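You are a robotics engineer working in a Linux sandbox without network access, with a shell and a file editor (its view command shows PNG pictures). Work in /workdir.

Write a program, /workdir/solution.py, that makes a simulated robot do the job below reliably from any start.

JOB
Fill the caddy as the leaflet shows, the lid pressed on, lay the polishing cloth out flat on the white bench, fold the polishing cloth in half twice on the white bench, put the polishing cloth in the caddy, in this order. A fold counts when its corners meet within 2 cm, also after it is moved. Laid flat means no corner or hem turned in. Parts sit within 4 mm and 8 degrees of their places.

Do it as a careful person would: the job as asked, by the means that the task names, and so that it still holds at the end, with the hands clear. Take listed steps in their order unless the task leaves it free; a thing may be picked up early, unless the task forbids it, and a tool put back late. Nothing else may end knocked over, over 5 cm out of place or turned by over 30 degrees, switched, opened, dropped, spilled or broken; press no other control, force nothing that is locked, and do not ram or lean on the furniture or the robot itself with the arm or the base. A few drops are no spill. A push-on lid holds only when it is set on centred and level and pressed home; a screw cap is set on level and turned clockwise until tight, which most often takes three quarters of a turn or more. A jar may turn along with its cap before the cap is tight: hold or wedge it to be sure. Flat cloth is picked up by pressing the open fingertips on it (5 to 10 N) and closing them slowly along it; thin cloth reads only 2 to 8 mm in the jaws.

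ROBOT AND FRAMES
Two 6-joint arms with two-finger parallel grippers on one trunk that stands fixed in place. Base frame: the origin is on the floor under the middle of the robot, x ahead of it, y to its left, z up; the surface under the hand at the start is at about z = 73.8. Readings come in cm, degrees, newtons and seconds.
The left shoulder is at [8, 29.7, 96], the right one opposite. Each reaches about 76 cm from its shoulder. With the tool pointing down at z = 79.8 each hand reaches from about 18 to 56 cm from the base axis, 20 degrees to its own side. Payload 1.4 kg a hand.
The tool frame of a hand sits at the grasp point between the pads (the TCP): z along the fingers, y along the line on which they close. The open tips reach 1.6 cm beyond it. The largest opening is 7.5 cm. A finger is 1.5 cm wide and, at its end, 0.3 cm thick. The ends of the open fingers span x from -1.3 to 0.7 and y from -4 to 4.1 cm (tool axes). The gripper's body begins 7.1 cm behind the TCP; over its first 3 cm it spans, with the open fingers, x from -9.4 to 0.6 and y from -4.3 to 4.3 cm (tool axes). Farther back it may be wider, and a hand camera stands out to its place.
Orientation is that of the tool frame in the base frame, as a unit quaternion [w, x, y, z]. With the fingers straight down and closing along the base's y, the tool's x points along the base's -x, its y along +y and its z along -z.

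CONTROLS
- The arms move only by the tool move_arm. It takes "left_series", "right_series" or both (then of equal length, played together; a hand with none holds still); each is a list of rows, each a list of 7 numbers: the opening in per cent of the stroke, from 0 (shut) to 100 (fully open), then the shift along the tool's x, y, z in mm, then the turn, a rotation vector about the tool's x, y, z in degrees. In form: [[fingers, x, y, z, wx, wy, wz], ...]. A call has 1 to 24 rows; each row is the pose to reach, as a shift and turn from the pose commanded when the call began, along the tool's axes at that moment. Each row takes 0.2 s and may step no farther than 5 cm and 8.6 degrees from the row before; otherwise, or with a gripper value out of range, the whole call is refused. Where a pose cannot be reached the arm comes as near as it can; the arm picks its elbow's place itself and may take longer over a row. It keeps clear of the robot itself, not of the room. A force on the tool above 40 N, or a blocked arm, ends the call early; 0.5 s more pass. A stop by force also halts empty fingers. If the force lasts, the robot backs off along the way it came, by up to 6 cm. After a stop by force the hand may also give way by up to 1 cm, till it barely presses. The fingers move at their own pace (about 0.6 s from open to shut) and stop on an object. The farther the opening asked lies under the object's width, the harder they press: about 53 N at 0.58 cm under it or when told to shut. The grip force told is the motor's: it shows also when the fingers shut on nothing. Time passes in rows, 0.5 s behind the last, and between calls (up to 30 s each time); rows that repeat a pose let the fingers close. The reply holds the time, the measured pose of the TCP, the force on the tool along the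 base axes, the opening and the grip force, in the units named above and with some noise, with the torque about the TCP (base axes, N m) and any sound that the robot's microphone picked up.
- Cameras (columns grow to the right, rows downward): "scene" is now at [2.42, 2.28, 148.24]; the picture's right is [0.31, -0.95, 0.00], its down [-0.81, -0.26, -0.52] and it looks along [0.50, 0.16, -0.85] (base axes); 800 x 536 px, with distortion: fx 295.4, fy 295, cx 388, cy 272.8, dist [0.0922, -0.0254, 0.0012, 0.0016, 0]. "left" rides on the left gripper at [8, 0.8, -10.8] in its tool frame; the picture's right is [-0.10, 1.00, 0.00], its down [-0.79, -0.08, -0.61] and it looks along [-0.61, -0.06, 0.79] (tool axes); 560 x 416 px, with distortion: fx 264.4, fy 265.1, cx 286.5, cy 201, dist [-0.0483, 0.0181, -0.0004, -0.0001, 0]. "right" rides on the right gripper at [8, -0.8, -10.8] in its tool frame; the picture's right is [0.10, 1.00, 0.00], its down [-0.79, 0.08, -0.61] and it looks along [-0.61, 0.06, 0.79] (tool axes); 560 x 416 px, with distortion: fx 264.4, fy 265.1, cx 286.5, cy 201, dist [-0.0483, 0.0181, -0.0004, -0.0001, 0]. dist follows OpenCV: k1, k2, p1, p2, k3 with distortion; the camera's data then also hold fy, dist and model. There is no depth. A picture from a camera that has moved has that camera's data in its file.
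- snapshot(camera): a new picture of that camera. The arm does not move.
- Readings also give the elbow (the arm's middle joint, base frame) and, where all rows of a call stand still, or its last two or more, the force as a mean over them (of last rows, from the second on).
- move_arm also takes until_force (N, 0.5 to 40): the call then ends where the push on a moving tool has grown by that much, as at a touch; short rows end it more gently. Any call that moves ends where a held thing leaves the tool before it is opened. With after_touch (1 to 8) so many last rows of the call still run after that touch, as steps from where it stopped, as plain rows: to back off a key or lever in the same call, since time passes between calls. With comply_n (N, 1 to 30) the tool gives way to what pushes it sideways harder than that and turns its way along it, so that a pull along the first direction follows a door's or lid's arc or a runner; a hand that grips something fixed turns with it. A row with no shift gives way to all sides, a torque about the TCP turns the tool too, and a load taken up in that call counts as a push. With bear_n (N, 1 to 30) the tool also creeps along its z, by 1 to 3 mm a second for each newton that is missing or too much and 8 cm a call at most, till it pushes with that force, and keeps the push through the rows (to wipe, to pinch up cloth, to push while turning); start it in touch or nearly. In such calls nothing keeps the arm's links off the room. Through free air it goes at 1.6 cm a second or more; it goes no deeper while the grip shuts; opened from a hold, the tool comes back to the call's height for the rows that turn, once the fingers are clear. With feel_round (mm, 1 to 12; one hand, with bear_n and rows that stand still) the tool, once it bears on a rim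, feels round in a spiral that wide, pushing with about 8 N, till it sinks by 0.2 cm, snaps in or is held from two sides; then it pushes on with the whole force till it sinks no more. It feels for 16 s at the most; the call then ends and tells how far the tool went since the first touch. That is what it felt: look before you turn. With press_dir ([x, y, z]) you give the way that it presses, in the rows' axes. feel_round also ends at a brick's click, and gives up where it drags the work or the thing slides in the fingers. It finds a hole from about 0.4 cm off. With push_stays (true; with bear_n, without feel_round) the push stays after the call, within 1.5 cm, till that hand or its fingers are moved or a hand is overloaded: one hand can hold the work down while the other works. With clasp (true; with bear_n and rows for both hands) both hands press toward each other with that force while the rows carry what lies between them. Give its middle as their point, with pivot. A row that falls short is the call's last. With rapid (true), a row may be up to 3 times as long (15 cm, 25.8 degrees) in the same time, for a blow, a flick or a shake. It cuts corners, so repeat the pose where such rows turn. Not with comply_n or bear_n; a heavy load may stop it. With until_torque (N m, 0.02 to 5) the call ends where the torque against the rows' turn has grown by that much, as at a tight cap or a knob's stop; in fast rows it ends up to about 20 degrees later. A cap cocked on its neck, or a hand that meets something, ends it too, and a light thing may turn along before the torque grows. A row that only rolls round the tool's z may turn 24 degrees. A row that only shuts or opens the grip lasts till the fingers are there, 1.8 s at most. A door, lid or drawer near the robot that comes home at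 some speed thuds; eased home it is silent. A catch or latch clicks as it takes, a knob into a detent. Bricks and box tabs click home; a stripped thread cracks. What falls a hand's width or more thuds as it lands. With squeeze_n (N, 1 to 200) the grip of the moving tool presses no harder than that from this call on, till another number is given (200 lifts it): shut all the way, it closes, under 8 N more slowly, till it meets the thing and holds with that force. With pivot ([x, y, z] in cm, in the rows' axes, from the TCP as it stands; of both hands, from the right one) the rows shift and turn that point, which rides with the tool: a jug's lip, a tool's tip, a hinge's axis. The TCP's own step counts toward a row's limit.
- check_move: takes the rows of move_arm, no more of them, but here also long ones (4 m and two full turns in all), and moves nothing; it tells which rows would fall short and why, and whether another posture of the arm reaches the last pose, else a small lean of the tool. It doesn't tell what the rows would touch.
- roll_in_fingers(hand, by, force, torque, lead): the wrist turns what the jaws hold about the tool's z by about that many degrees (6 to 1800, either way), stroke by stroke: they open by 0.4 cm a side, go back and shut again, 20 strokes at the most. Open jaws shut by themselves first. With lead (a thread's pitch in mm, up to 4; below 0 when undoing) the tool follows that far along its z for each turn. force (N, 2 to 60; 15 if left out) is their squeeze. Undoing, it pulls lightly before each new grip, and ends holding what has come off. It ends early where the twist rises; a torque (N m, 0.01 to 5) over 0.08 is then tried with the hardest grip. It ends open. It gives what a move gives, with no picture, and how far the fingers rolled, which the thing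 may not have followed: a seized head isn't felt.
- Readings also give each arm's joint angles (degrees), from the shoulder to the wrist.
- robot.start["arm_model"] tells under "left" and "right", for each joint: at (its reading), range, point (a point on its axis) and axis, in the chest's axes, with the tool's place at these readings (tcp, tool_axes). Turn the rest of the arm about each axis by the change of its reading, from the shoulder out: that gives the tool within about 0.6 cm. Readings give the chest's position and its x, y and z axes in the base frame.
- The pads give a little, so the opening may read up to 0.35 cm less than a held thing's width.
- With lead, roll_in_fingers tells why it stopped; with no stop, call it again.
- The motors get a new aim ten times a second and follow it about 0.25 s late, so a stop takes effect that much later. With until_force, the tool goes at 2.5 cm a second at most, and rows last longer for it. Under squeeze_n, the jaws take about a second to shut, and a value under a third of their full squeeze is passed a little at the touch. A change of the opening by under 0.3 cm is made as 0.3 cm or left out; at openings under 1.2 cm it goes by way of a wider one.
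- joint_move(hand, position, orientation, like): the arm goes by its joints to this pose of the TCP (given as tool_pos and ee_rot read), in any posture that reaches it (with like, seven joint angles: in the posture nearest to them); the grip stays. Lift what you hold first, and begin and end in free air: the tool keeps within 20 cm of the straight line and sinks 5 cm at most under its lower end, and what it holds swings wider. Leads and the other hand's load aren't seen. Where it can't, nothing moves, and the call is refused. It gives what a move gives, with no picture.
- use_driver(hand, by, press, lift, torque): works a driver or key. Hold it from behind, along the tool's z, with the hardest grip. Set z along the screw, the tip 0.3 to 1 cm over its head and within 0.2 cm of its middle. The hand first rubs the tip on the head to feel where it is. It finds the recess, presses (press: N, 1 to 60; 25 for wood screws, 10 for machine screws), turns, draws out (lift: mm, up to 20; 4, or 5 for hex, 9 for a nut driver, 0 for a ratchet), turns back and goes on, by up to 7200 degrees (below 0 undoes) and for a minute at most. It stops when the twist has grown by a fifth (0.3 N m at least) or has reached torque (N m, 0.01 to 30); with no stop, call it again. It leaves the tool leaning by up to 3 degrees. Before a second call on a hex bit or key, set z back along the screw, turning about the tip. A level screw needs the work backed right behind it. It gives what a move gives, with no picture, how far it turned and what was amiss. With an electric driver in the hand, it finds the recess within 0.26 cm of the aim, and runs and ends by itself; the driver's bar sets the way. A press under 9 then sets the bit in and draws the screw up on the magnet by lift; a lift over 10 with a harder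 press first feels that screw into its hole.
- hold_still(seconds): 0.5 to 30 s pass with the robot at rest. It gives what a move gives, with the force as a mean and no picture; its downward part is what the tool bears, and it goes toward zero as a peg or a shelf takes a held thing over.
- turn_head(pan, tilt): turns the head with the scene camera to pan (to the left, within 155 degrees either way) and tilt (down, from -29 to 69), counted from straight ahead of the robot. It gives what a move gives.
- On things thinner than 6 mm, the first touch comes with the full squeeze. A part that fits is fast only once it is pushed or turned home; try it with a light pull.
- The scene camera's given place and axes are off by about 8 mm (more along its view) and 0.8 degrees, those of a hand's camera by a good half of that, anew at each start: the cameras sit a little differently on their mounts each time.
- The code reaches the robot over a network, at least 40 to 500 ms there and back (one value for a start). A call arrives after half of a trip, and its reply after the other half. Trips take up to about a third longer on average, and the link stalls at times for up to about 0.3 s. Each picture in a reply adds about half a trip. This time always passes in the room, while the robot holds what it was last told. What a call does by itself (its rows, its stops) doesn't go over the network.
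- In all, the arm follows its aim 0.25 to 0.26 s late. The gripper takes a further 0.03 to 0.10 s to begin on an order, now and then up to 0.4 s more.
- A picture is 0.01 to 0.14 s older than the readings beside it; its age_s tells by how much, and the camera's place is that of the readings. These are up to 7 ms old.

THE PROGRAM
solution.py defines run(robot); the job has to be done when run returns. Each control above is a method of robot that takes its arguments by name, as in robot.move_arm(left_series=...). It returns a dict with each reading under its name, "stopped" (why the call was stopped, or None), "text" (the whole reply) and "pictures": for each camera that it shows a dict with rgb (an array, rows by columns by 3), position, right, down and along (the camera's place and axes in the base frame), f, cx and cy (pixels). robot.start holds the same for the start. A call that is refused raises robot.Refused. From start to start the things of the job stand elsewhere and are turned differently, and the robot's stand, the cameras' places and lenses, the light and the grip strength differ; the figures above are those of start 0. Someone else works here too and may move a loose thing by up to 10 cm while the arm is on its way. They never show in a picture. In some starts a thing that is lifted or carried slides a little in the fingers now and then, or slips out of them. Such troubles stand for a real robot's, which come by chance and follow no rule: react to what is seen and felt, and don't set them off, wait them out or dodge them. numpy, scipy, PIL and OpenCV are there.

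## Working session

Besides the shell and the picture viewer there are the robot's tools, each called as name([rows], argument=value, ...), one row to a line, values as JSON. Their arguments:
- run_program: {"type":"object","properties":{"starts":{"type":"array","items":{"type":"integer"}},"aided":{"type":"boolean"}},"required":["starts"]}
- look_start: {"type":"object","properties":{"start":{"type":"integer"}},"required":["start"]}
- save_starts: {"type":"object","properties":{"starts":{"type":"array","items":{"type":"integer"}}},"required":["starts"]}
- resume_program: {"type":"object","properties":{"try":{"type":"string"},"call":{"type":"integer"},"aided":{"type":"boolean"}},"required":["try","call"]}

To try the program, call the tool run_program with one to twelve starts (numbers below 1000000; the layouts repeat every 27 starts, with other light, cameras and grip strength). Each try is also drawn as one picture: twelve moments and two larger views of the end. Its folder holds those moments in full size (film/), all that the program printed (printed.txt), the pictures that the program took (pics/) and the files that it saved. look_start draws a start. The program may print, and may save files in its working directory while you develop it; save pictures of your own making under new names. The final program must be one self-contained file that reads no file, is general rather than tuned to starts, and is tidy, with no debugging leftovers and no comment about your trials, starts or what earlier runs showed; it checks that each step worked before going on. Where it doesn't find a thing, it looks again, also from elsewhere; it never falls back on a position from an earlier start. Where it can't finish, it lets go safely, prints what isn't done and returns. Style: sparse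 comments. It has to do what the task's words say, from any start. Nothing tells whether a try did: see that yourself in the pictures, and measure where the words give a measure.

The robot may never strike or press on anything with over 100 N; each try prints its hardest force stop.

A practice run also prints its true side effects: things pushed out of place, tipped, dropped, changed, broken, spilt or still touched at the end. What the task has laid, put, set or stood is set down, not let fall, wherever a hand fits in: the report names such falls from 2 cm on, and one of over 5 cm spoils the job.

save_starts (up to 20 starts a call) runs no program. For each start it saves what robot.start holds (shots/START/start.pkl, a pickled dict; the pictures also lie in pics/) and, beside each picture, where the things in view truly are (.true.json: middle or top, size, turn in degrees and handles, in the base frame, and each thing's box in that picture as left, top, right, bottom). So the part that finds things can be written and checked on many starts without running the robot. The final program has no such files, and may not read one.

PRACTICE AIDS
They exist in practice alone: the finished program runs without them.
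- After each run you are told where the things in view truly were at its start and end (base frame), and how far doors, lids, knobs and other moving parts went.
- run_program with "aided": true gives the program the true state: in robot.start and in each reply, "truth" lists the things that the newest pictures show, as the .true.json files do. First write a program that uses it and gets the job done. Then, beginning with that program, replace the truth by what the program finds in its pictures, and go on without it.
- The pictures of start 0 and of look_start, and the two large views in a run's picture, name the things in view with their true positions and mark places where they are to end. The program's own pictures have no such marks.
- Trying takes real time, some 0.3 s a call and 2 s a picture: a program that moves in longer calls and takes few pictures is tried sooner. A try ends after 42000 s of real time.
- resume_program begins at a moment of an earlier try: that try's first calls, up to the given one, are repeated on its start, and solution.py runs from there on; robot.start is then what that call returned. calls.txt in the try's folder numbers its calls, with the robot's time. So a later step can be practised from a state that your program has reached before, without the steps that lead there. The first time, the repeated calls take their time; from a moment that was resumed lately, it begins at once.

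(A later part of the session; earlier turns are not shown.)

View /workdir/v/a.png

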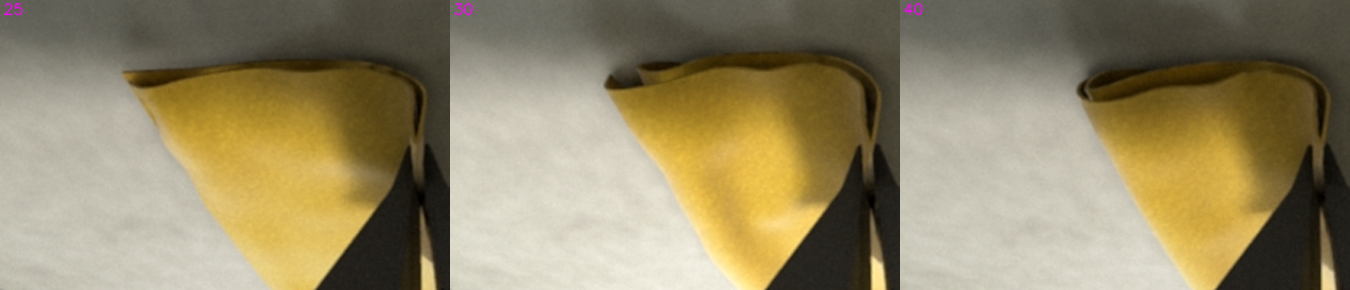

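```bash
cd /workdir/dev && wc -l *.py && cat cloth.py
```

```text
    94 arm0.py
   179 body.py
     7 build.py
    12 c1.py
    22 c2.py
    26 c3.py
    23 c4.py
    25 c5.py
     6 c6.py
    44 cal1.py
    24 cal2.py
    35 cal3.py
    23 cal3b.py
    51 cal4.py
    20 cal5.py
    56 cdbg.py
   419 cloth.py
    69 debug.py
    25 e1.py
    39 e2.py
     8 e3.py
    74 e4.py
    39 e5.py
    83 e6.py
    54 e7.py
    67 e8.py
     4 ed.py
   175 find.py
    14 ft.py
    11 gs.py
    21 h1.py
    20 h2.py
    13 h3.py
   181 hands.py
    14 hz.py
    26 job.py
    20 k0.py
   161 kin.py
    35 lib.py
    19 mkstate.py
     2 opt.py
   162 outline.py
    13 p1.py
   466 parts.py
    14 pz.py
   252 rig.py
    16 sh.py
   256 shapes.py
    12 state.py
    48 t1.py
    33 t10.py
    23 t11.py
    20 t12.py
    22 t13.py
    14 t14.py
    19 t15.py
    18 t16.py
    37 t17.py
    30 t18.py
    28 t2.py
    21 t3.py
    27 t4.py
    16 t5.py
    28 t6.py
    11 t7.py
    25 t8.py
    17 t9.py
     7 truth.py
    15 util.py
    64 view.py
   182 world.py
   145 x0.py
    20 x1.py
    17 x2.py
    22 x3.py
    21 x4.py
    23 x5.py
    18 x6.py
     9 zo.py
  4411 total


# ---------------------------------------------------------------- laying out and folding

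HANG = {1: 46.0, 2: 37.0}
Grip = namedtuple("Grip", "aside bite bank force half lift thick short low")
TIP = Grip(aside=1.0, bite=2.9, bank=0, force=5, half=1.1, lift=0.6, thick=9, short=1.5, low=1.4)
SINGLE = Grip(aside=3.0, bite=2.9, bank=4, force=5, half=1.6, lift=0.8, thick=0.55, short=1.5, low=1.9)
DOUBLE = Grip(aside=6.0, bite=3.3, bank=6, force=7, half=1.8, lift=0.9, thick=0.7, short=1.6, low=2.2)
FOURFOLD = Grip(aside=5.5, bite=3.9, bank=8, force=8, half=1.9, lift=1.0, thick=1.0, short=1.8, low=2.0)
MARGIN = 1.1
ARC = ((16, 8, 0), (10.5, 7.7, 0), (5.5, 5, 0.6), (1.8, 1.7, 1), (0, 0, 1))
OVER_RIM = ((24, 20, 0), (22, 15, 0), (12, 10.5, 0.3)) + ARC[2:]


def inward_turn(corners):
    """On which side of two held corners the cloth lay, seen from behind the hands: ahead (0) or behind (180)."""
    return 0 if left_of(corners["left"].along) @ corners["left"].inward > 0 else 180


class Folder(Pincher):
    def __init__(self, robot):
        super().__init__(robot)
        self.stance, self.released, self.sides, self.stale = {}, [], [], 0

    # Seeing

    def see_cloth(self):
        """The cloth's outline on the bench, from the head."""
        zone = self.bench @ pose(p=[-12, 0, 0.1])
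        self.park(watch=plane_grid(zone @ pose(p=[0, 16, 0]), (22, 30), 4).reshape(-1, 3))
        pan, tilt = self.state["head pan, tilt"]
        for turn in (0, 15, -15):
            if turn:
                self.read(self.robot.turn_head(pan=pan + turn, tilt=tilt))
            view = self.look()
            for name in ("caddy", "stand"):
                if name not in self.world.on or self.observe(view, name, 0.6) < 0.35:
                    self.track(view, name)
            bare = ~view.hull(apply(inv(view.T) @ self.world.place("caddy"), SHAPES["caddy"].corners), 2)
            outline = Outline(view, zone, (27, 49), bare)
            if outline.area > 30:
                self.heap = heap_points(view, self.bench, bare)
                return outline
        raise Trouble("the cloth wasn't found")

    def close_look(self, hand, point):
        view = self.look(hand)
        for name in ("caddy", "stand"):
            if name in self.world.on and self.in_sight(view, name) > 0.7:
                self.observe(view, name, 0.65)
        outline = Outline(view, pose(self.bench[:3, :3], self.grounded(point) + UP * 0.15), (20, 20), ~self.cover(view, "bench"))
        dbg("close", self, view, outline)
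        return outline

    def grounded(self, point):
        return np.r_[point[:2], self.world.level]

    def crowding(self, points):
        """How badly cloth at these points would lie."""
        inside = apply(inv(self.bench), points)[:, 0].min() + BENCH_HALF[0]
        return (max(0, 4.5 - self.distance(points + UP, ["cloth"]).min()) / 1.5) ** 2 + max(0, 2.5 - inside) ** 2

    def find_site(self):
        """Where to lay the cloth so that each hand reaches two corners; x is the way from the robot."""
        def cost(T):
            total = self.crowding(apply(T, square)) + (heading(T[:3, 0]) / 70) ** 2
            for hand in HANDS:
                corners = apply(T, np.array([[-1, SIDE[hand], 0], [1, SIDE[hand], 0]]) * 13.5)
                far = norm((corners - arm_root(hand)) * LEVEL)
                wall = BENCH_HALF[1] - apply(inv(self.bench), corners)[:, 1]
                total += (np.maximum([(far - 50) / 9, (far - 66) / 1.5, (28 - far) / 4, (16 - wall) / 5], 0) ** 2).sum()
            return total

        square = plane_grid(pose(), [CLOTH_SIDE / 2] * 2, CLOTH_SIDE / 10).reshape(-1, 3)
        spots = plane_grid(pose(p=[-13, 19, 0]), (6, 12), 1.5).reshape(-1, 3)
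        return min((self.bench @ pose(rot_z(turn), spot) for spot in spots for turn in range(-30, 111, 10)), key=cost)

    # Laying out

    def take(self, hand, stance, find, inward, grip):
        """Pinches the cloth where a close look shows it to be. Gives the stance used."""
        self.hover(hand, stance, grip.bite + MARGIN)
        deeper = 0.0
        for _ in range(3):
            found = find(self.close_look(hand, stance[:3]))
            if found is None:
                raise Slip("the cloth wasn't where it had been seen")
            self.pinch(hand, moved(found, inward * deeper), inward, grip)
            if not self.has_cloth(hand):
                grip = grip._replace(force=grip.force + 2, half=0.7 * grip.half, lift=0.5 * grip.lift)
                deeper += 0.6
            elif self.gap(hand) < grip.thick:
                for either in HANDS:
                    self.sync(either)
                return found
            self.carry({hand: [moved(found, UP * 0.8)]}, 1.0)
            self.jaws(hand, grip.bite + MARGIN)
            self.carry({hand: [drawn_back(found)]})
            self.sync(hand)
        raise Slip("the cloth wasn't gripped")

    def take_tip(self, hand, stance, tip):
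        def find(outline):
            point = outline.tip(tip.point, tip.inward)
            if point is not None:
                return moved(stance, (point - tip.point) * LEVEL)
            return stance if outline.share(stance[:3] + BALL)[1] > 0.3 else None

        stance = np.r_[stance[:5], SINGLE.bank * left_of(toward(stance[3])) @ tip.inward]
        self.take(hand, stance, find, tip.inward, TIP)

    def take_hem(self, hand, stance, corner, grip=SINGLE):
        def find(outline):
            found = outline.corner(corner)
            dbg("corner", self, outline, corner, found)
            return found and gone_along(stance, corner, found)

        return self.take(hand, stance, find, corner.inward, grip)

    def tip_stances(self, tips):
        """For pinching tips of the cloth. Two hands close across the line between them."""
        between, stances = np.mean([tip.point for tip in tips.values()], 0), {}
        for hand, tip in tips.items():
            along = unit(between - tip.point) if len(tips) == 2 else tip.inward
            bite = tip.inward * 0.8 + along * 0.9 if tip.square > 0.3 and len(tips) == 2 else tip.inward * 1.7
            stances[hand] = stance_at(self.grounded(tip.point + bite), heading(along))
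        return stances

    def hem_stance(self, corner, grip=SINGLE):
        """For pinching across a hem; banked, so that the outer finger gets under it."""
        point = self.grounded(corner.at(grip.aside, (grip.bite - MARGIN) / 2))
        return stance_at(point, heading(corner.along), bank=grip.bank * left_of(corner.along) @ corner.inward)

    def lift_ways(self, starts, middle):
        """Ways from these stances up to over the site, and down again there."""
        between = np.mean([start[:3] for start in starts.values()], 0)
        turn = wrap(heading(self.site[:3, 1]) - heading(starts["left"][:3] - between)) if len(starts) == 2 else 0.0
        stages = ((between, 0, 0), (0.5 * (between + middle), 20, 0.3),
                  (self.site[:3, 3], HANG[len(starts)], 1), (self.site[:3, 3], 1, 1))
        return {hand: [stance_at(self.grounded(at) + UP * height + rot_z(share * turn) @ (start[:3] - between), start[3] + share * turn)
                       for at, height, share in stages] for hand, start in starts.items()}

    def hem_ways(self, corners, middle):
        return self.choose(self.lift_ways({hand: self.hem_stance(corners[hand]) for hand in HANDS}, middle), 24, flip=0.5)

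    def best_hold(self, outline, luck):
        """What to lift the cloth by: best of all two free corners with a straight hem between them, else tips."""
        tips = [tip for tip in outline.vertices() if apply(inv(self.bench), tip.point + tip.inward * 1.9)[0] > 0.5 - BENCH_HALF[0]]
        worth, middle = {}, outline.points.mean(0)
        for tip in tips:
            before = [square for point, square in self.released if norm((point - tip.point) * LEVEL) < 7]
            tip.square = max([tip.square] + [0.6 * square for square in before])
            worth[tip] = min(tip.square, 0.6) - (0.3 + 0.4 * self.stale) * bool(before) + luck()
        holds = [(worth[tip] - 0.6, {hand: tip}) for tip in tips for hand in HANDS]
        for a, b in itertools.permutations(tips, 2):
            span, bulge = norm(a.point - b.point) / CLOTH_SIDE, outline.bulge(a, b)
            hem = min(span, 1) * (0.5 + min(max(a.square, b.square), 0.6)) / (1 + (bulge / 1.5) ** 2)
            if span > 0.4:
                holds.append((worth[a] + worth[b] + (hem if span < 1.07 else -1.0), {"left": a, "right": b}))
            if 0.9 < span < 1.07 and bulge < 1.5 and min(a.square, b.square) > 0.14 and outline.area > 0.7 * CLOTH_SIDE ** 2:
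                holds.append((holds[-1][0] + 0.5, {"left": a.corner(b), "right": b.corner(a)}))
        best = (-np.inf, None, None)
        for value, hold in sorted(holds, key=lambda entry: -entry[0]):
            if value > best[0]:
                if isinstance(hold.get("left"), Corner):
                    cost, ways = self.hem_ways(hold, middle)
                else:
                    cost, ways = self.choose(self.lift_ways(self.tip_stances(hold), middle), 80, flip=0.5)
                dbg("hold", self, value, cost, hold)
                if value - 0.25 * cost > best[0]:
                    best = (value - 0.25 * cost, hold, ways)
        if best[1] is None:
            raise Trouble("no hand reaches the cloth")
        return best[1:]

    def span(self):
        return norm(self.stance["left"][:3] - self.stance["right"][:3])

    def stretch(self):
        """Moves the hands apart till the cloth holds them back."""
        def spans():
            return self.span(), norm(self.tips("left") - self.tips("right"))

        def widen(by):
            self.carry({hand: [moved(self.stance[hand], self.site[:3, 1] * SIDE[hand] * by / 2)] for hand in HANDS})

        asked, got = spans()
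        while asked - got < 1.7 and got < 41 and all(map(self.has_cloth, HANDS)):
            widen(1.6)
            asked, got = spans()
        dbg("stretch", self, asked, got)
        widen(got + 0.7 - asked)

    def plan_trail(self, turns, runs, half, grip, ending):
        """The best way to lower the hanging cloth while drawing it along, so that it trails out flat.

        Gives the ways, which go on as the ending says, and the corner that will lie behind each hand."""
        hands = [hand for hand in HANDS if self.has_cloth(hand)]
        across, trials = self.site[:3, 1], []
        drop = HANG[len(hands)] - 10
        for turn, aside, run, drag in itertools.product(turns, (0, 3, -3, 6, -6), runs, (12, 8, 4)):
            way = rot_z(turn) @ self.site[:3, 0]
            middle = self.site[:3, 3] + way * run + across * aside
            strip = plane_grid(pose(rot_z(heading(way)), middle), half, 1)
            cost = self.crowding(strip.reshape(-1, 3)) + max(0, 2 - self.distance(strip[0] - way * drag + UP, ["cloth"]).min())
            cost += (aside / 4) ** 2 + (3 * run / np.ptp(runs)) ** 2 - 2 * abs(way @ across) - drag / 2
            trials.append((cost, way, middle - way * half[0], drag))
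        best = (np.inf,)
        for cost, way, hem, drag in sorted(trials, key=lambda trial: trial[0]):
            if cost + 3 < best[0]:
                ways, corners = {}, {}
                for hand in hands:
                    out = across * SIDE[hand] * (len(hands) - 1)
                    corners[hand] = Corner(hem + out * half[1], -out, way)
                    azimuth, tilt = self.stance[hand][3:5]
                    azimuth += wrap(heading(way) + 90 - azimuth, 180)
                    ways[hand] = [stance_at(corners[hand].at(grip.aside, x, drop + z), azimuth, tilt) for x, z in ((-drag, 2), (4, -2.7))]
                    ways[hand] += ending(corners[hand], azimuth)
                strain, ways = self.choose(ways, 24 if grip.bank else 80, pinching=False)
                best = min(best, (cost + strain, ways, corners), key=lambda plan: plan[0])
        if np.isinf(best[0]):
            raise Slip("there is no way to lay the cloth")
        dbg("lay", self, *best[:2])
        return best[1:]

    def settle(self, ways):
        """Goes to the start of the ways and lets the hanging cloth swing out."""
        self.carry({hand: way[:1] for hand, way in ways.items()}, 1.2, free=True)
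        self.read(self.robot.hold_still(seconds=2.5))

    def onto(self, corner, grip, azimuth, course):
        """The way on which a held hem comes down onto a corner, with the fingers pointing ever more toward the cloth."""
        bank = BANK * np.sign(left_of(toward(azimuth)) @ corner.inward * grip.bank)
        return [stance_at(corner.at(grip.aside, grip.short + back, grip.low + z), azimuth, bank=bank * share) for back, z, share in course]

    def lay(self, hands, turns, grip):
        def ending(corner, azimuth):
            return self.onto(Corner(corner.at(0, length), corner.along, -corner.inward), grip, azimuth, ((6, 3.5, 0.7), (0, 0, 1)))

        length = HANG[len(hands)] - 7
        width = self.span() + 2 * grip.aside if len(hands) == 2 else 12.0
        ways, corners = self.plan_trail(turns, range(-6, 9, 3), (length / 2, width / 2), grip, ending)
        self.settle(ways)
        self.carry({hand: way[1:] for hand, way in ways.items()})
        self.let_go(hands, corners[hands[0]].inward)
        return {hand: way[-1, :3] for hand, way in ways.items()}

    def spread(self, outline, luck):
        """Lifts the cloth by one or two tips and lays it down again, more open than before."""
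        hold, ways = self.best_hold(outline, luck)
        by_hem = isinstance(hold.get("left"), Corner)
        squares = {hand: 0.6 if by_hem else tip.square for hand, tip in hold.items()}
        self.released = [(tip.point, 0.0) for tip in hold.values()]
        for hand in sorted(hold, key=lambda hand: -squares[hand]):
            (self.take_hem if by_hem else self.take_tip)(hand, ways[hand][0], hold[hand])
        self.carry({hand: way[1:3] for hand, way in ways.items()})
        if len(hold) == 2:
            self.stretch()
        hands = [hand for hand in hold if self.has_cloth(hand)]
        if not hands:
            raise Slip("the cloth has slipped")
        self.park([hand for hand in hold if hand not in hands])
        if len(hands) == 2 and by_hem:
            ends = self.lay(hands, [inward_turn(hold) + 180], SINGLE)
        else:
            ends = self.lay(hands, range(0, 360, 180 if len(hands) == 2 else 30), TIP)
        self.released = [(ends[hand], squares[hand]) for hand in hands]

    def stroke(self, corner, azimuth, tilt=0.0):
        return [stance_at(corner.at(x, x, z), azimuth, tilt) for x, z in ((3.5, 1.6), (0.9, 1.0), (0.9, 0))]

    def smooth(self, corner):
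        """Strokes a corner that may stand up, and pats it down."""
        plans = [self.choose({hand: self.stroke(corner, heading(corner.point - arm_root(hand)))}, 80, pinching=False) for hand in HANDS]
        for hand, way in (min(plans, key=lambda plan: plan[0])[1] or {}).items():
            self.make_way(hand, way)
            self.hover(hand, way[0], 0.5)
            found = self.close_look(hand, corner.point).corner(corner)
            if found and norm((found.point - corner.point) * LEVEL) < 2.5:
                way = np.array([gone_along(stance, corner, found) for stance in way])
            self.pat(hand, way)

    # Folding

    def take_layers(self, hand, way, corner, grip):
        """Lifts a hem of the folded cloth and sees that no layer stays behind."""
        self.make_way(hand, way)
        start = self.take_hem(hand, way[0], corner, grip)
        corner = Corner(corner.point + start[:3] - way[0, :3], corner.along, corner.inward)
        self.carry({hand: [way[1] + start - way[0]]}, 1.5, free=True)
        dbg("down", self, {hand: corner})
        stayed = self.close_look(hand, corner.point).share(np.array([corner.at(a, b) for a in range(9) for b in (0.5, 1.5, 2.5)]))
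        dbg("stayed", self, stayed)
        if stayed[1] > 0.2 or not self.has_cloth(hand):
            self.carry({hand: [moved(start, UP * 1.5)]}, 1.5)
            self.let_go([hand], -corner.inward)
            raise Slip("a layer of the cloth stayed behind")

    def close_fold(self, ways, mates):
        """Lays the held hem on the corners that it is to meet, as the hands see them."""
        self.carry({hand: way[1:-3] for hand, way in ways.items()}, 1.5, free=True)
        for stage in (slice(-3, -2), slice(-2, None)):
            for hand, way in ways.items():
                outline = self.close_look(hand, mates[hand].point)
                found = outline.corner(mates[hand])
                dbg("corner", self, outline, mates[hand], found)
                if found:
                    way[:], mates[hand] = [gone_along(stance, mates[hand], found) for stance in way], found
            if len(ways) == 2:
                between = ways["left"][:, :3] - ways["right"][:, :3]
                for hand in HANDS:
                    ways[hand][stage, :3] += SIDE[hand] * (unit(between) * self.span() - between)[stage] / 2
            self.carry({hand: way[stage] for hand, way in ways.items()}, 1.2, free=True)
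        self.carry({hand: way[-1:] for hand, way in ways.items()}, free=True)
        dbg("down", self, mates)
        self.let_go(list(ways), -mates[hand].inward)
        dbg("down", self, None)

    def first_fold(self, outline):
        """Lifts the cloth by a hem, trails half of it out and comes back. Gives the side on which the hems meet."""
        def ending(corner, azimuth):
            return self.onto(corner, SINGLE, azimuth, ((19, 8, 0),) + ARC)

        holds = [dict(zip(HANDS, sorted(ends, key=lambda end: -end.point @ self.site[:3, 1]))) for ends in outline.hems()]
        cost, ways, corners = min(((*self.hem_ways(hold, outline.points.mean(0)), hold) for hold in holds), key=lambda plan: plan[0])
        if np.isinf(cost):
            raise Blocked("the cloth lies badly for folding")
        dbg("lay", self, cost, ways)
        for hand in HANDS:
            self.take_hem(hand, ways[hand][0], corners[hand])
        self.carry({hand: way[1:3] for hand, way in ways.items()})
        self.stretch()
        if not all(map(self.has_cloth, HANDS)):
            raise Slip("the cloth has slipped")
        ways, mates = self.plan_trail([inward_turn(corners)], range(-9, 12, 3), (8, self.span() / 2 + SINGLE.aside - 0.4), SINGLE, ending)
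        self.settle(ways)
        self.close_fold(ways, mates)
        return -mates["left"].inward

    def second_fold(self, outline, side):
        """Turns one end of the doubled cloth over onto the other. Gives the side on which they meet."""
        ends, best = [end.turned() for end in outline.hem(side)], (np.inf,)
        for hand, (corner, mate) in itertools.product(HANDS, (ends, ends[::-1])):
            start = self.hem_stance(corner, DOUBLE)
            way = [start, moved(start, corner.inward * 8 + UP * 8)] + self.onto(mate, DOUBLE, start[3], ARC)
            cost, ways = self.choose({hand: way}, 16, flip=0.5)
            cost += (max(0, norm((mate.point - arm_root("right")) * LEVEL) - 50) / 8) ** 2
            best = min(best, (cost, ways, hand, corner, mate), key=lambda plan: plan[0])
        if np.isinf(best[0]):
            raise Blocked("the cloth lies badly for folding")
        dbg("lay", self, *best[:2])
        _, ways, hand, corner, mate = best
        self.take_layers(hand, ways[hand], corner, DOUBLE)
        self.close_fold(ways, {hand: mate})
        return corner.inward

    def stow(self, outline, sides):
        """Carries the folded cloth by its loose hems and trails it over the rim into the tray."""
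        def path(corner, sense):
            caddy, start = self.world.place("caddy"), self.hem_stance(corner, FOURFOLD)
            turn = wrap(heading(caddy[:3, 0] * sense) - heading(corner.inward))
            along, inward = np.array([corner.along, corner.inward]) @ rot_z(turn).T
            place = Corner(apply(caddy, TRAY_MIDDLE) - (along + inward) * CLOTH_SIDE / 4, along, inward)
            lift = [moved(start, corner.inward * ahead + UP * z) for ahead, z in ((0, 0), (6, 7), (8, 22))]
            return lift + self.onto(place, FOURFOLD, start[3] + turn, OVER_RIM)

        best = (np.inf,)
        for hand, (side, other), sense in itertools.product(HANDS, (sides, sides[::-1]), (1, -1)):
            corner = max(outline.hem(side), key=lambda end: end.point @ other)
            cost, ways = self.choose({hand: path(corner, sense)}, 16, flip=0.5)
            best = min(best, (cost, ways, hand, corner, sense), key=lambda plan: plan[0])
        if np.isinf(best[0]):
            raise Blocked("the folded cloth can't be brought to the caddy")
        dbg("lay", self, *best[:2])
        _, ways, hand, corner, sense = best
        way = ways[hand]
        self.take_layers(hand, way, corner, FOURFOLD)
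        self.carry({hand: way[2:4]}, 1.5, free=True)
        view = self.look(hand)
        if not self.see_seat(view, None) and not self.track(view, "caddy"):
            self.track(self.look(), "caddy")
        dbg("down", self, {hand: corner})
        way[:, :3] = np.array(path(corner, sense))[:, :3]
        self.carry({hand: way[3:]}, 1.2, free=True)
        dbg("down", self, None)
        self.let_go([hand], unit((way[-1] - way[-2])[:3] * LEVEL))
        dbg("down", self, None)

    def put_down(self):
        """After a mishap: lowers what the hands hold of the cloth onto the bench."""
        hands = [hand for hand in HANDS if self.has_cloth(hand)]
        if hands:
            self.carry({hand: [np.r_[self.grounded(self.stance[hand]) + UP * 1.5, self.stance[hand][3:]]] for hand in hands})
            self.let_go(hands, np.zeros(3))

    def pack_cloth(self):
        """Takes the cloth on, step by step, from whatever state it is seen in."""
        sides, lays, area, astray, dice = self.sides, 0, 0.0, False, np.random.default_rng(0)
        for _ in range(40):
            outline = self.see_cloth()
            dbg("cloth", self, outline, sides)
            while sides and outline.flaw(sides) > 1:
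                sides.pop()
            self.site = self.find_site()
            try:
                if astray or (not sides and outline.flaw(sides) > 1 + 0.03 * lays):
                    sides[:], lays, astray = [], lays + 1, False
                    self.stale, area = (self.stale + 1) * (abs(outline.area - area) < 40), outline.area
                    self.spread(outline, lambda: dice.normal(0, 0.03 + 0.06 * self.stale))
                elif len(sides) < 2:
                    sides.append(self.second_fold(outline, sides[0]) if sides else self.first_fold(outline))
                else:
                    return self.stow(outline, sides)
            except Slip as slip:
                dbg("slip", self, slip)
                astray = isinstance(slip, Blocked)
                self.put_down()
        raise Trouble("the cloth isn't folded")
```

```bash
cd /workdir/dev && cat hands.py e7.py job.py opt.py build.py
```

```text
# ---------------------------------------------------------------- pinching and carrying cloth

PINCH_TILTS = (0, 12, -12, 24, 35, -24, 46, -35)
LEAST_GAP = 0.07
BANK = 50


def lowest_tip(R):
    """From the TCP to where the shut fingers would touch the bench."""
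    tips = FINGER_OUTLINE[2:5] * [1, 0, 1] @ R.T
    weight = np.exp((tips[:, 2].min() - tips[:, 2]) / 0.25)
    return np.r_[(weight @ tips / weight.sum())[:2], tips[:, 2].min()]


def stance_at(point, azimuth, tilt=0.0, bank=0.0):
    return np.r_[point, azimuth, tilt, bank]


def moved(stance, shift):
    return np.r_[stance[:3] + shift, stance[3:]]


def gone_along(stance, corner, found):
    """The stance, gone along with a corner to where that was found."""
    offset = stance[:3] - corner.point
    return moved(stance, (found.at(offset @ corner.along, offset @ corner.inward) - stance[:3]) * LEVEL)


def drawn_back(stance):
    """From where the hand's camera has the spot in view."""
    return moved(stance, (UP - toward(stance[3]) * np.tan(np.radians(max(stance[4], 0)))) * 5.5)


def withdrawn(stance, outward):
    return moved(stance, outward * 3.8 + UP * 2.0) * [1, 1, 1, 1, 1, 0.7]


class Pincher(Packer):
    """Works with stances: the fingertips' place, then the tool's azimuth, tilt and bank."""

    def reach(self, hand, stance):
        """Joint readings for a stance, and how far the fingers have to lean outward to get there."""
        ahead = heading(stance[:3] - arm_root(hand))
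        axes = rot_z(np.clip(stance[3] - ahead, -118, 118)) @ rot_x(stance[5]) @ tool_axes(0, stance[4])

        def leaning(lean):
            R = rot_z(ahead) @ rot_y(-lean) @ axes
            T = pose(R, stance[:3] - lowest_tip(R))
            q = self.solve(hand, T, False)
            slack = np.minimum(q - JOINT_MIN - [0, 0, 12, 0, 0, 0], JOINT_MAX - q)[1:5].min()
            return q, 0.0 if slack > 2.5 else 0.01 + norm((self.world.tool(hand, q) - T)[:3, 3])

        misses = {}
        for lean in range(0, 100, 8):
            q, misses[lean] = leaning(lean)
            if not misses[lean]:
                for less in (4, 2, 1) if lean else ():
                    nearer, miss = leaning(lean - less)
                    q, lean = (q, lean) if miss else (nearer, lean - less)
                return q, lean
        lean = min(misses, key=misses.get)
        return leaning(lean)[0], lean if misses[lean] < 0.1 else np.inf

    def tips(self, hand):
        tool = self.tool(hand)
        return tool[:3, 3] + lowest_tip(tool[:3, :3])

    def strain(self, hand, way, pinching):
        """How awkward it is for one arm to pass through these stances, and its joint readings on the way."""
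        qs, cost = [], 0.0
        for stance in [*way, withdrawn(way[-1], -np.sign(way[-1, 5]) * left_of(toward(way[-1, 3])))]:
            q, lean = self.reach(hand, stance)
            low = stance[2] < self.world.level + 2.5
            twisted = max(abs(stance[3] - heading(stance[:3] - arm_root(hand))), abs(q[5]) + 2, 100) - 100
            if np.isinf(lean) or (low and twisted > 17) or (pinching and not qs and lean > 3):
                return np.inf, None
            qs.append(q)
            cost += (lean / (35 if low else 200)) ** 2 + (twisted / (25 if low else 60)) ** 2
        room = self.room(hand, qs, 1.5 if way[-1, 5] else 4.0, skip=[OTHER[hand], "cloth"]).min()
        return cost + 6 * max(0, 1 - room) if room > 0.2 else np.inf, qs

    def choose(self, ways, leeway, pinching=True, flip=0.0):
        """Turns each hand within the leeway, and tilts it, so that its way can be gone. Gives (cost, ways)."""
        found = {}
        for hand, way in ways.items():
            way, found[hand] = np.array(way), []
            roll = way[0, 3] - heading(way[0, :3] - arm_root(hand))
            trials = [(2 * (off / leeway) ** 2 + ((tilt - way[0, 4]) / 45) ** 2 + flip * turn / 180 + 8 * (1 - bank / BANK) ** 1.5,
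                       off, turn, tilt, bank)
                      for off in np.linspace(-leeway, leeway, 9 if leeway > 30 else 5) for turn in (0, 180)[:1 + pinching]
                      for tilt in PINCH_TILTS for bank in (BANK, 40, 30, 15)[:4 if way[-1, 5] else 1]]
            for cost, off, turn, tilt, bank in sorted(trials):
                azimuths = way[:, 3] + (wrap(roll + off + turn) - roll if pinching else off)
                trial = np.c_[way[:, :3], azimuths, [tilt] * len(way), np.clip(way[:, 5], -bank, bank) * (-1 if turn else 1)]
                strain, qs = self.strain(hand, trial, pinching)
                if strain < np.inf:
                    found[hand].append((cost + strain, {hand: trial}, [arm_balls(hand, q) for q in qs]))
                if len(found[hand]) >= 16 * len(ways):
                    break
            if not found[hand]:
                return np.inf, None
        if len(ways) == 1:
            return min(found[hand], key=lambda option: option[0])[:2]
        best = (np.inf, None)
        for a, b in sorted(itertools.product(*found.values()), key=lambda pair: pair[0][0] + pair[1][0]):
            if a[0] + b[0] < best[0]:
                between = min(map(apart, a[2], b[2]))
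                cost = a[0] + b[0] + 0.3 * max(0, 8 - between) ** 2
                if between > 5.6 and cost < best[0]:
                    best = (cost, {**a[1], **b[1]})
        return best

    def carry(self, ways, step=2.0, free=False):
        """Takes the hands together through their stances."""
        rows = {hand: [] for hand in ways}
        for goals in zip(*ways.values()):
            changes = np.array([goal - self.stance[hand] for hand, goal in zip(ways, goals)])
            count = int(max(norm(changes[:, :3]).max() / step, np.abs(changes[:, 3:]).max() / 6)) + 1
            for hand, goal in zip(ways, goals):
                between = np.linspace(self.stance[hand], goal, count + 1)[1:]
                rows[hand] += [(self.reach(hand, stance)[0], self.grip[hand]) for stance in between]
                self.stance[hand] = goal
        for _ in range(3):
            why = self.follow(rows, free)
            if not why or "left the tool" not in why:
                break
            done = np.argmin(sum(norm(np.array([q for q, _ in rows[hand]]) - self.q[hand]) for hand in ways))
            rows = {hand: series[done:] for hand, series in rows.items()}
        return why

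    def hover(self, hand, stance, opening):
        self.stance[hand] = drawn_back(stance)
        if self.travel(hand, self.reach(hand, self.stance[hand])[0], opening):
            raise Slip(f"the {hand} hand didn't get to the cloth")

    def touch(self, hand, stance, force):
        """Sets the fingertips down and presses on."""
        self.carry({hand: [moved(stance, UP * 3), moved(stance, UP * 1.4)]}, 1.2, free=True)
        dbg("touch", self, hand, self.tips(hand) - self.stance[hand][:3])
        if norm((self.tips(hand) - stance[:3]) * LEVEL) > 0.2:
            self.carry({hand: [moved(stance, UP * 1.1)]}, free=True)
        self.carry({hand: [stance]}, 0.5)
        for _ in range(3):
            q = self.reach(hand, stance)[0]
            self.play({hand: [(self.pushing(hand, q, -UP * force), self.grip[hand])] * 2})
            sunk = stance[2] - self.tips(hand)[2]
            if sunk < 0.2:
                break
            stance = moved(stance, -UP * sunk)
        dbg("touch", self, hand, self.tips(hand) - self.stance[hand][:3])

    def pinch(self, hand, stance, inward, grip):
        """Closes the jaws part way on the bench, so that the cloth's edge rides up the outer finger, and shuts them in the air."""
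        self.touch(hand, stance, grip.force)
        self.play({hand: [(self.order[hand], gap) for gap in np.linspace(self.grip[hand], grip.half, 6)[1:]]}, squeeze_n=7)
        dbg("half", self, hand)
        self.carry({hand: [moved(stance, (UP + inward * 0.75) * grip.lift)]}, 1.0)
        self.jaws(hand, 0.0)
        self.carry({hand: [moved(stance, UP * 2 + inward * 1.5)]}, 1.0)
        dbg("pinch", self, hand, self.gap(hand), stance[3:])

    def pat(self, hand, way):
        self.carry({hand: way[:1]}, 1.2, free=True)
        self.carry({hand: way[1:]}, 0.7)
        self.play({hand: [(self.pushing(hand, self.reach(hand, way[-1])[0], -UP * 3), self.grip[hand])] * 2})
        dbg("touch", self, hand, self.tips(hand) - self.stance[hand][:3])
        self.carry({hand: [moved(way[-1], UP * 3), moved(way[-1], UP * 8)]})

    def has_cloth(self, hand):
        return self.grip[hand] == 0 and self.gap(hand) > LEAST_GAP

    def let_go(self, hands, outward):
        """Opens the jaws wide and draws them off the cloth's edge."""
        self.play({hand: [(self.order[hand], 4.0)] * 2 for hand in hands})
        ends = {hand: withdrawn(self.stance[hand], outward) for hand in hands}
        self.carry({hand: [end, np.r_[moved(end, UP * 5 - outward * 2)[:5], 0]] for hand, end in ends.items()}, 1.0)

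    def make_way(self, hand, way):
        self.park([OTHER[hand]], passing=[self.reach(hand, stance)[0] for stance in way])


def rel(rig, way, tag, pics=False):
    for h in HANDS if pics else HANDS[:1]:
        v = rig.look(h)
        if pics: cv2.imwrite('p%03d.jpg' % _D.calls, v.rgb[:, :, ::-1])
    P = _corners(rig); A = np.array([left_of(way), way, UP])
    say('REL', tag, *[np.round(A @ (P[t] - P[l]), 1) for t, l in _D.pairs], 'z', np.round(P[:, 2] - rig.world.level, 1))
def run(robot):
    rig = restore(Folder, robot)
    o = rig.see_cloth(); st = {}; across = unit(o.hem([0, 1, 0])[0].point - o.hem([0, -1, 0])[1].point); way = -left_of(across) * WAY
    P = _corners(rig); m = P.mean(0); _D.pairs = [[np.argmax((P - m) @ (across * s + way * w)) for w in (-1, 1)] for s in (1, -1)]
    for hand in HANDS:
        a, b = o.hem(across * SIDE[hand])
        st[hand] = [stance_at(rig.grounded((a.point + b.point) / 2 + a.inward * INSET), heading(a.inward))] * 2
    st = {h: w[0] for h, w in rig.choose(st, 12, flip=0.5)[1].items()}; say(st)
    for hand in HANDS:
        a, b = o.hem(across * SIDE[hand])
        rig.hover(hand, moved(st[hand], UP * 8 - a.inward * 3), OPEN); near = rig.close_look(hand, st[hand][:3]); fa, fb = near.corner(a), near.corner(b)
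        dbg('corner', rig, near, a, fa); dbg('corner', rig, near, b, fb)
        st[hand] = moved(st[hand], (fa.point + fb.point - a.point - b.point) * LEVEL / 2)
    for hand in HANDS: rig.touch(hand, st[hand], 7)
    rig.play({hand: [(rig.order[hand], gap) for gap in np.linspace(OPEN, HALF, 10)[1:]] for hand in HANDS}, squeeze_n=12); rel(rig, way, 'half %.1f %.1f' % tuple(map(rig.gap, HANDS)), True)
    rig.carry({h: [moved(st[h], UP * 0.5)] for h in HANDS}, 1.0); rig.play({h: [(rig.order[h], 0.0)] * 2 for h in HANDS}, squeeze_n=7)
    def both(*course, **k): rig.carry({h: [moved(st[h], way * x + UP * z) for x, z in course] for h in HANDS}, **k)
    both((0, 3)); [rig.sync(h) for h in HANDS]; say('gaps', *map(rig.gap, HANDS))
    for course, step in TRAILS:
        both((0, 18), course[0]); rig.read(robot.hold_still(seconds=1.5)); rel(rig, way, 'hang')
        both(*course[1:], step=step); rel(rig, way, 'down')
    rig.play({h: [(rig.order[h], 3.0)] * 2 for h in HANDS}); both((course[-1][0] + 2, 4), (-4, 10)); rel(rig, way, 'free', True)
    o = rig.see_cloth(); dbg('cloth', rig, o, [-way])
    a, b = o.hem(-way); hand = 'right'; way = -across
    s = stance_at(rig.grounded(o.quad().mean(0) + a.inward * OFF), heading(a.inward))
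    s = rig.choose({hand: [s, moved(s, UP * 15 - way * 10), moved(s, way * 10 + UP * 2)]}, 10, flip=0.5)[1][hand][0]; say(s)
    rig.hover(hand, moved(s, UP * 8 - a.inward * 5), OPEN); near = rig.close_look(hand, s[:3]); fa, fb = near.corner(a), near.corner(b)
    dbg('corner', rig, near, a, fa); dbg('corner', rig, near, b, fb)
    s = moved(s, (fa.point + fb.point - a.point - b.point) * LEVEL / 2)
    def tell(tag, pic=False):
        v = rig.look(hand); P = _corners(rig); A = np.array([left_of(way), way, UP]); low = P[np.argmin(P[:, 2])]
        if pic: cv2.imwrite('p%03d.jpg' % _D.calls, v.rgb[:, :, ::-1])
        say('TWO', tag, rig.gap(hand), *[np.round(A @ (p - rig.grounded(P.mean(0))), 1) for p in P], 'xy %.1f' % spatial.distance.pdist(P[:, :2]).max(), 'len %.1f' % ((rig.tips(hand) - P.mean(0)) @ way))
    rig.touch(hand, s, 8)
    rig.play({hand: [(rig.order[hand], gap) for gap in np.linspace(OPEN, HALF, 10)[1:]]}, squeeze_n=12); tell('half', True)
    rig.carry({hand: [moved(s, UP * 0.5)]}, 1.0); rig.jaws(hand, 0.0, squeeze_n=7)
    def one(*course, **k): rig.carry({hand: [moved(s, way * x + UP * z) for x, z in course]}, **k)
    one((0, 3)); rig.sync(hand)
    for n, (course, step) in enumerate(TRAILS2):
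        one((0, 17), course[0]); rig.read(robot.hold_still(seconds=1.5)); tell('hang', not n)
        one(*course[1:], step=step); tell('down', not n)
    rig.jaws(hand, 3.5); one((course[-1][0] + 2, 4), (0, 10)); tell('free', True)
    o = rig.see_cloth(); dbg('cloth', rig, o, [-way, left_of(way)])
WAY, INSET, OPEN, HALF, OFF = 1, 2.0, 7.0, 2.0, 0
TRAILS = [(((-14, 15), (-4, 10), (4, 2)), 1.5)]
TRAILS2 = [(((-10, 15), (0, 10), (8, 2)), 1.5), (((-10, 15), (4, 10), (12, 2)), 1.0), (((-6, 16), (8, 2)), 1.5)] * 2


# ---------------------------------------------------------------- the job

def run(robot):
    rig = Folder(robot)
    undone = list(PARTS) + ["cloth"]
    try:
        rig.find_room()
        for hand in HANDS:
            rig.calibrate(hand)
        for name in PARTS:
            rig.fit(name)
            dbg("stage", rig, name)
            undone.remove(name)
        rig.pack_cloth()
        undone.remove("cloth")
    except (Trouble, robot.Refused) as trouble:
        print(f"Stopped, as {trouble}. Not packed: {', '.join(undone)}.")
        with contextlib.suppress(Trouble, robot.Refused):
            for hand in HANDS:
                rig.unload(hand)
            rig.put_down()
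    if "bench" in rig.world.slot:
        rig.park()
    dbg("end", rig)

MAXN = 16; DOWN = 1
import sys,re,os
mods=['kin','view','shapes','body','world','find','rig','parts']+[m for m in ('outline','hands','cloth') if os.path.exists(f'/workdir/dev/{m}.py')]
final=sys.argv[1]=='final'
src=''.join(open(f'/workdir/dev/{m}.py').read() for m in mods+(['job'] if final else sys.argv[1:]+['cdbg','debug']))
if final: src=re.sub(r'(?m)^ *dbg\(.*\n','',src)
compile(src,'solution.py','exec')
open('/workdir/solution.py','w').write(src);print(src.count('\n'),'lines')
```

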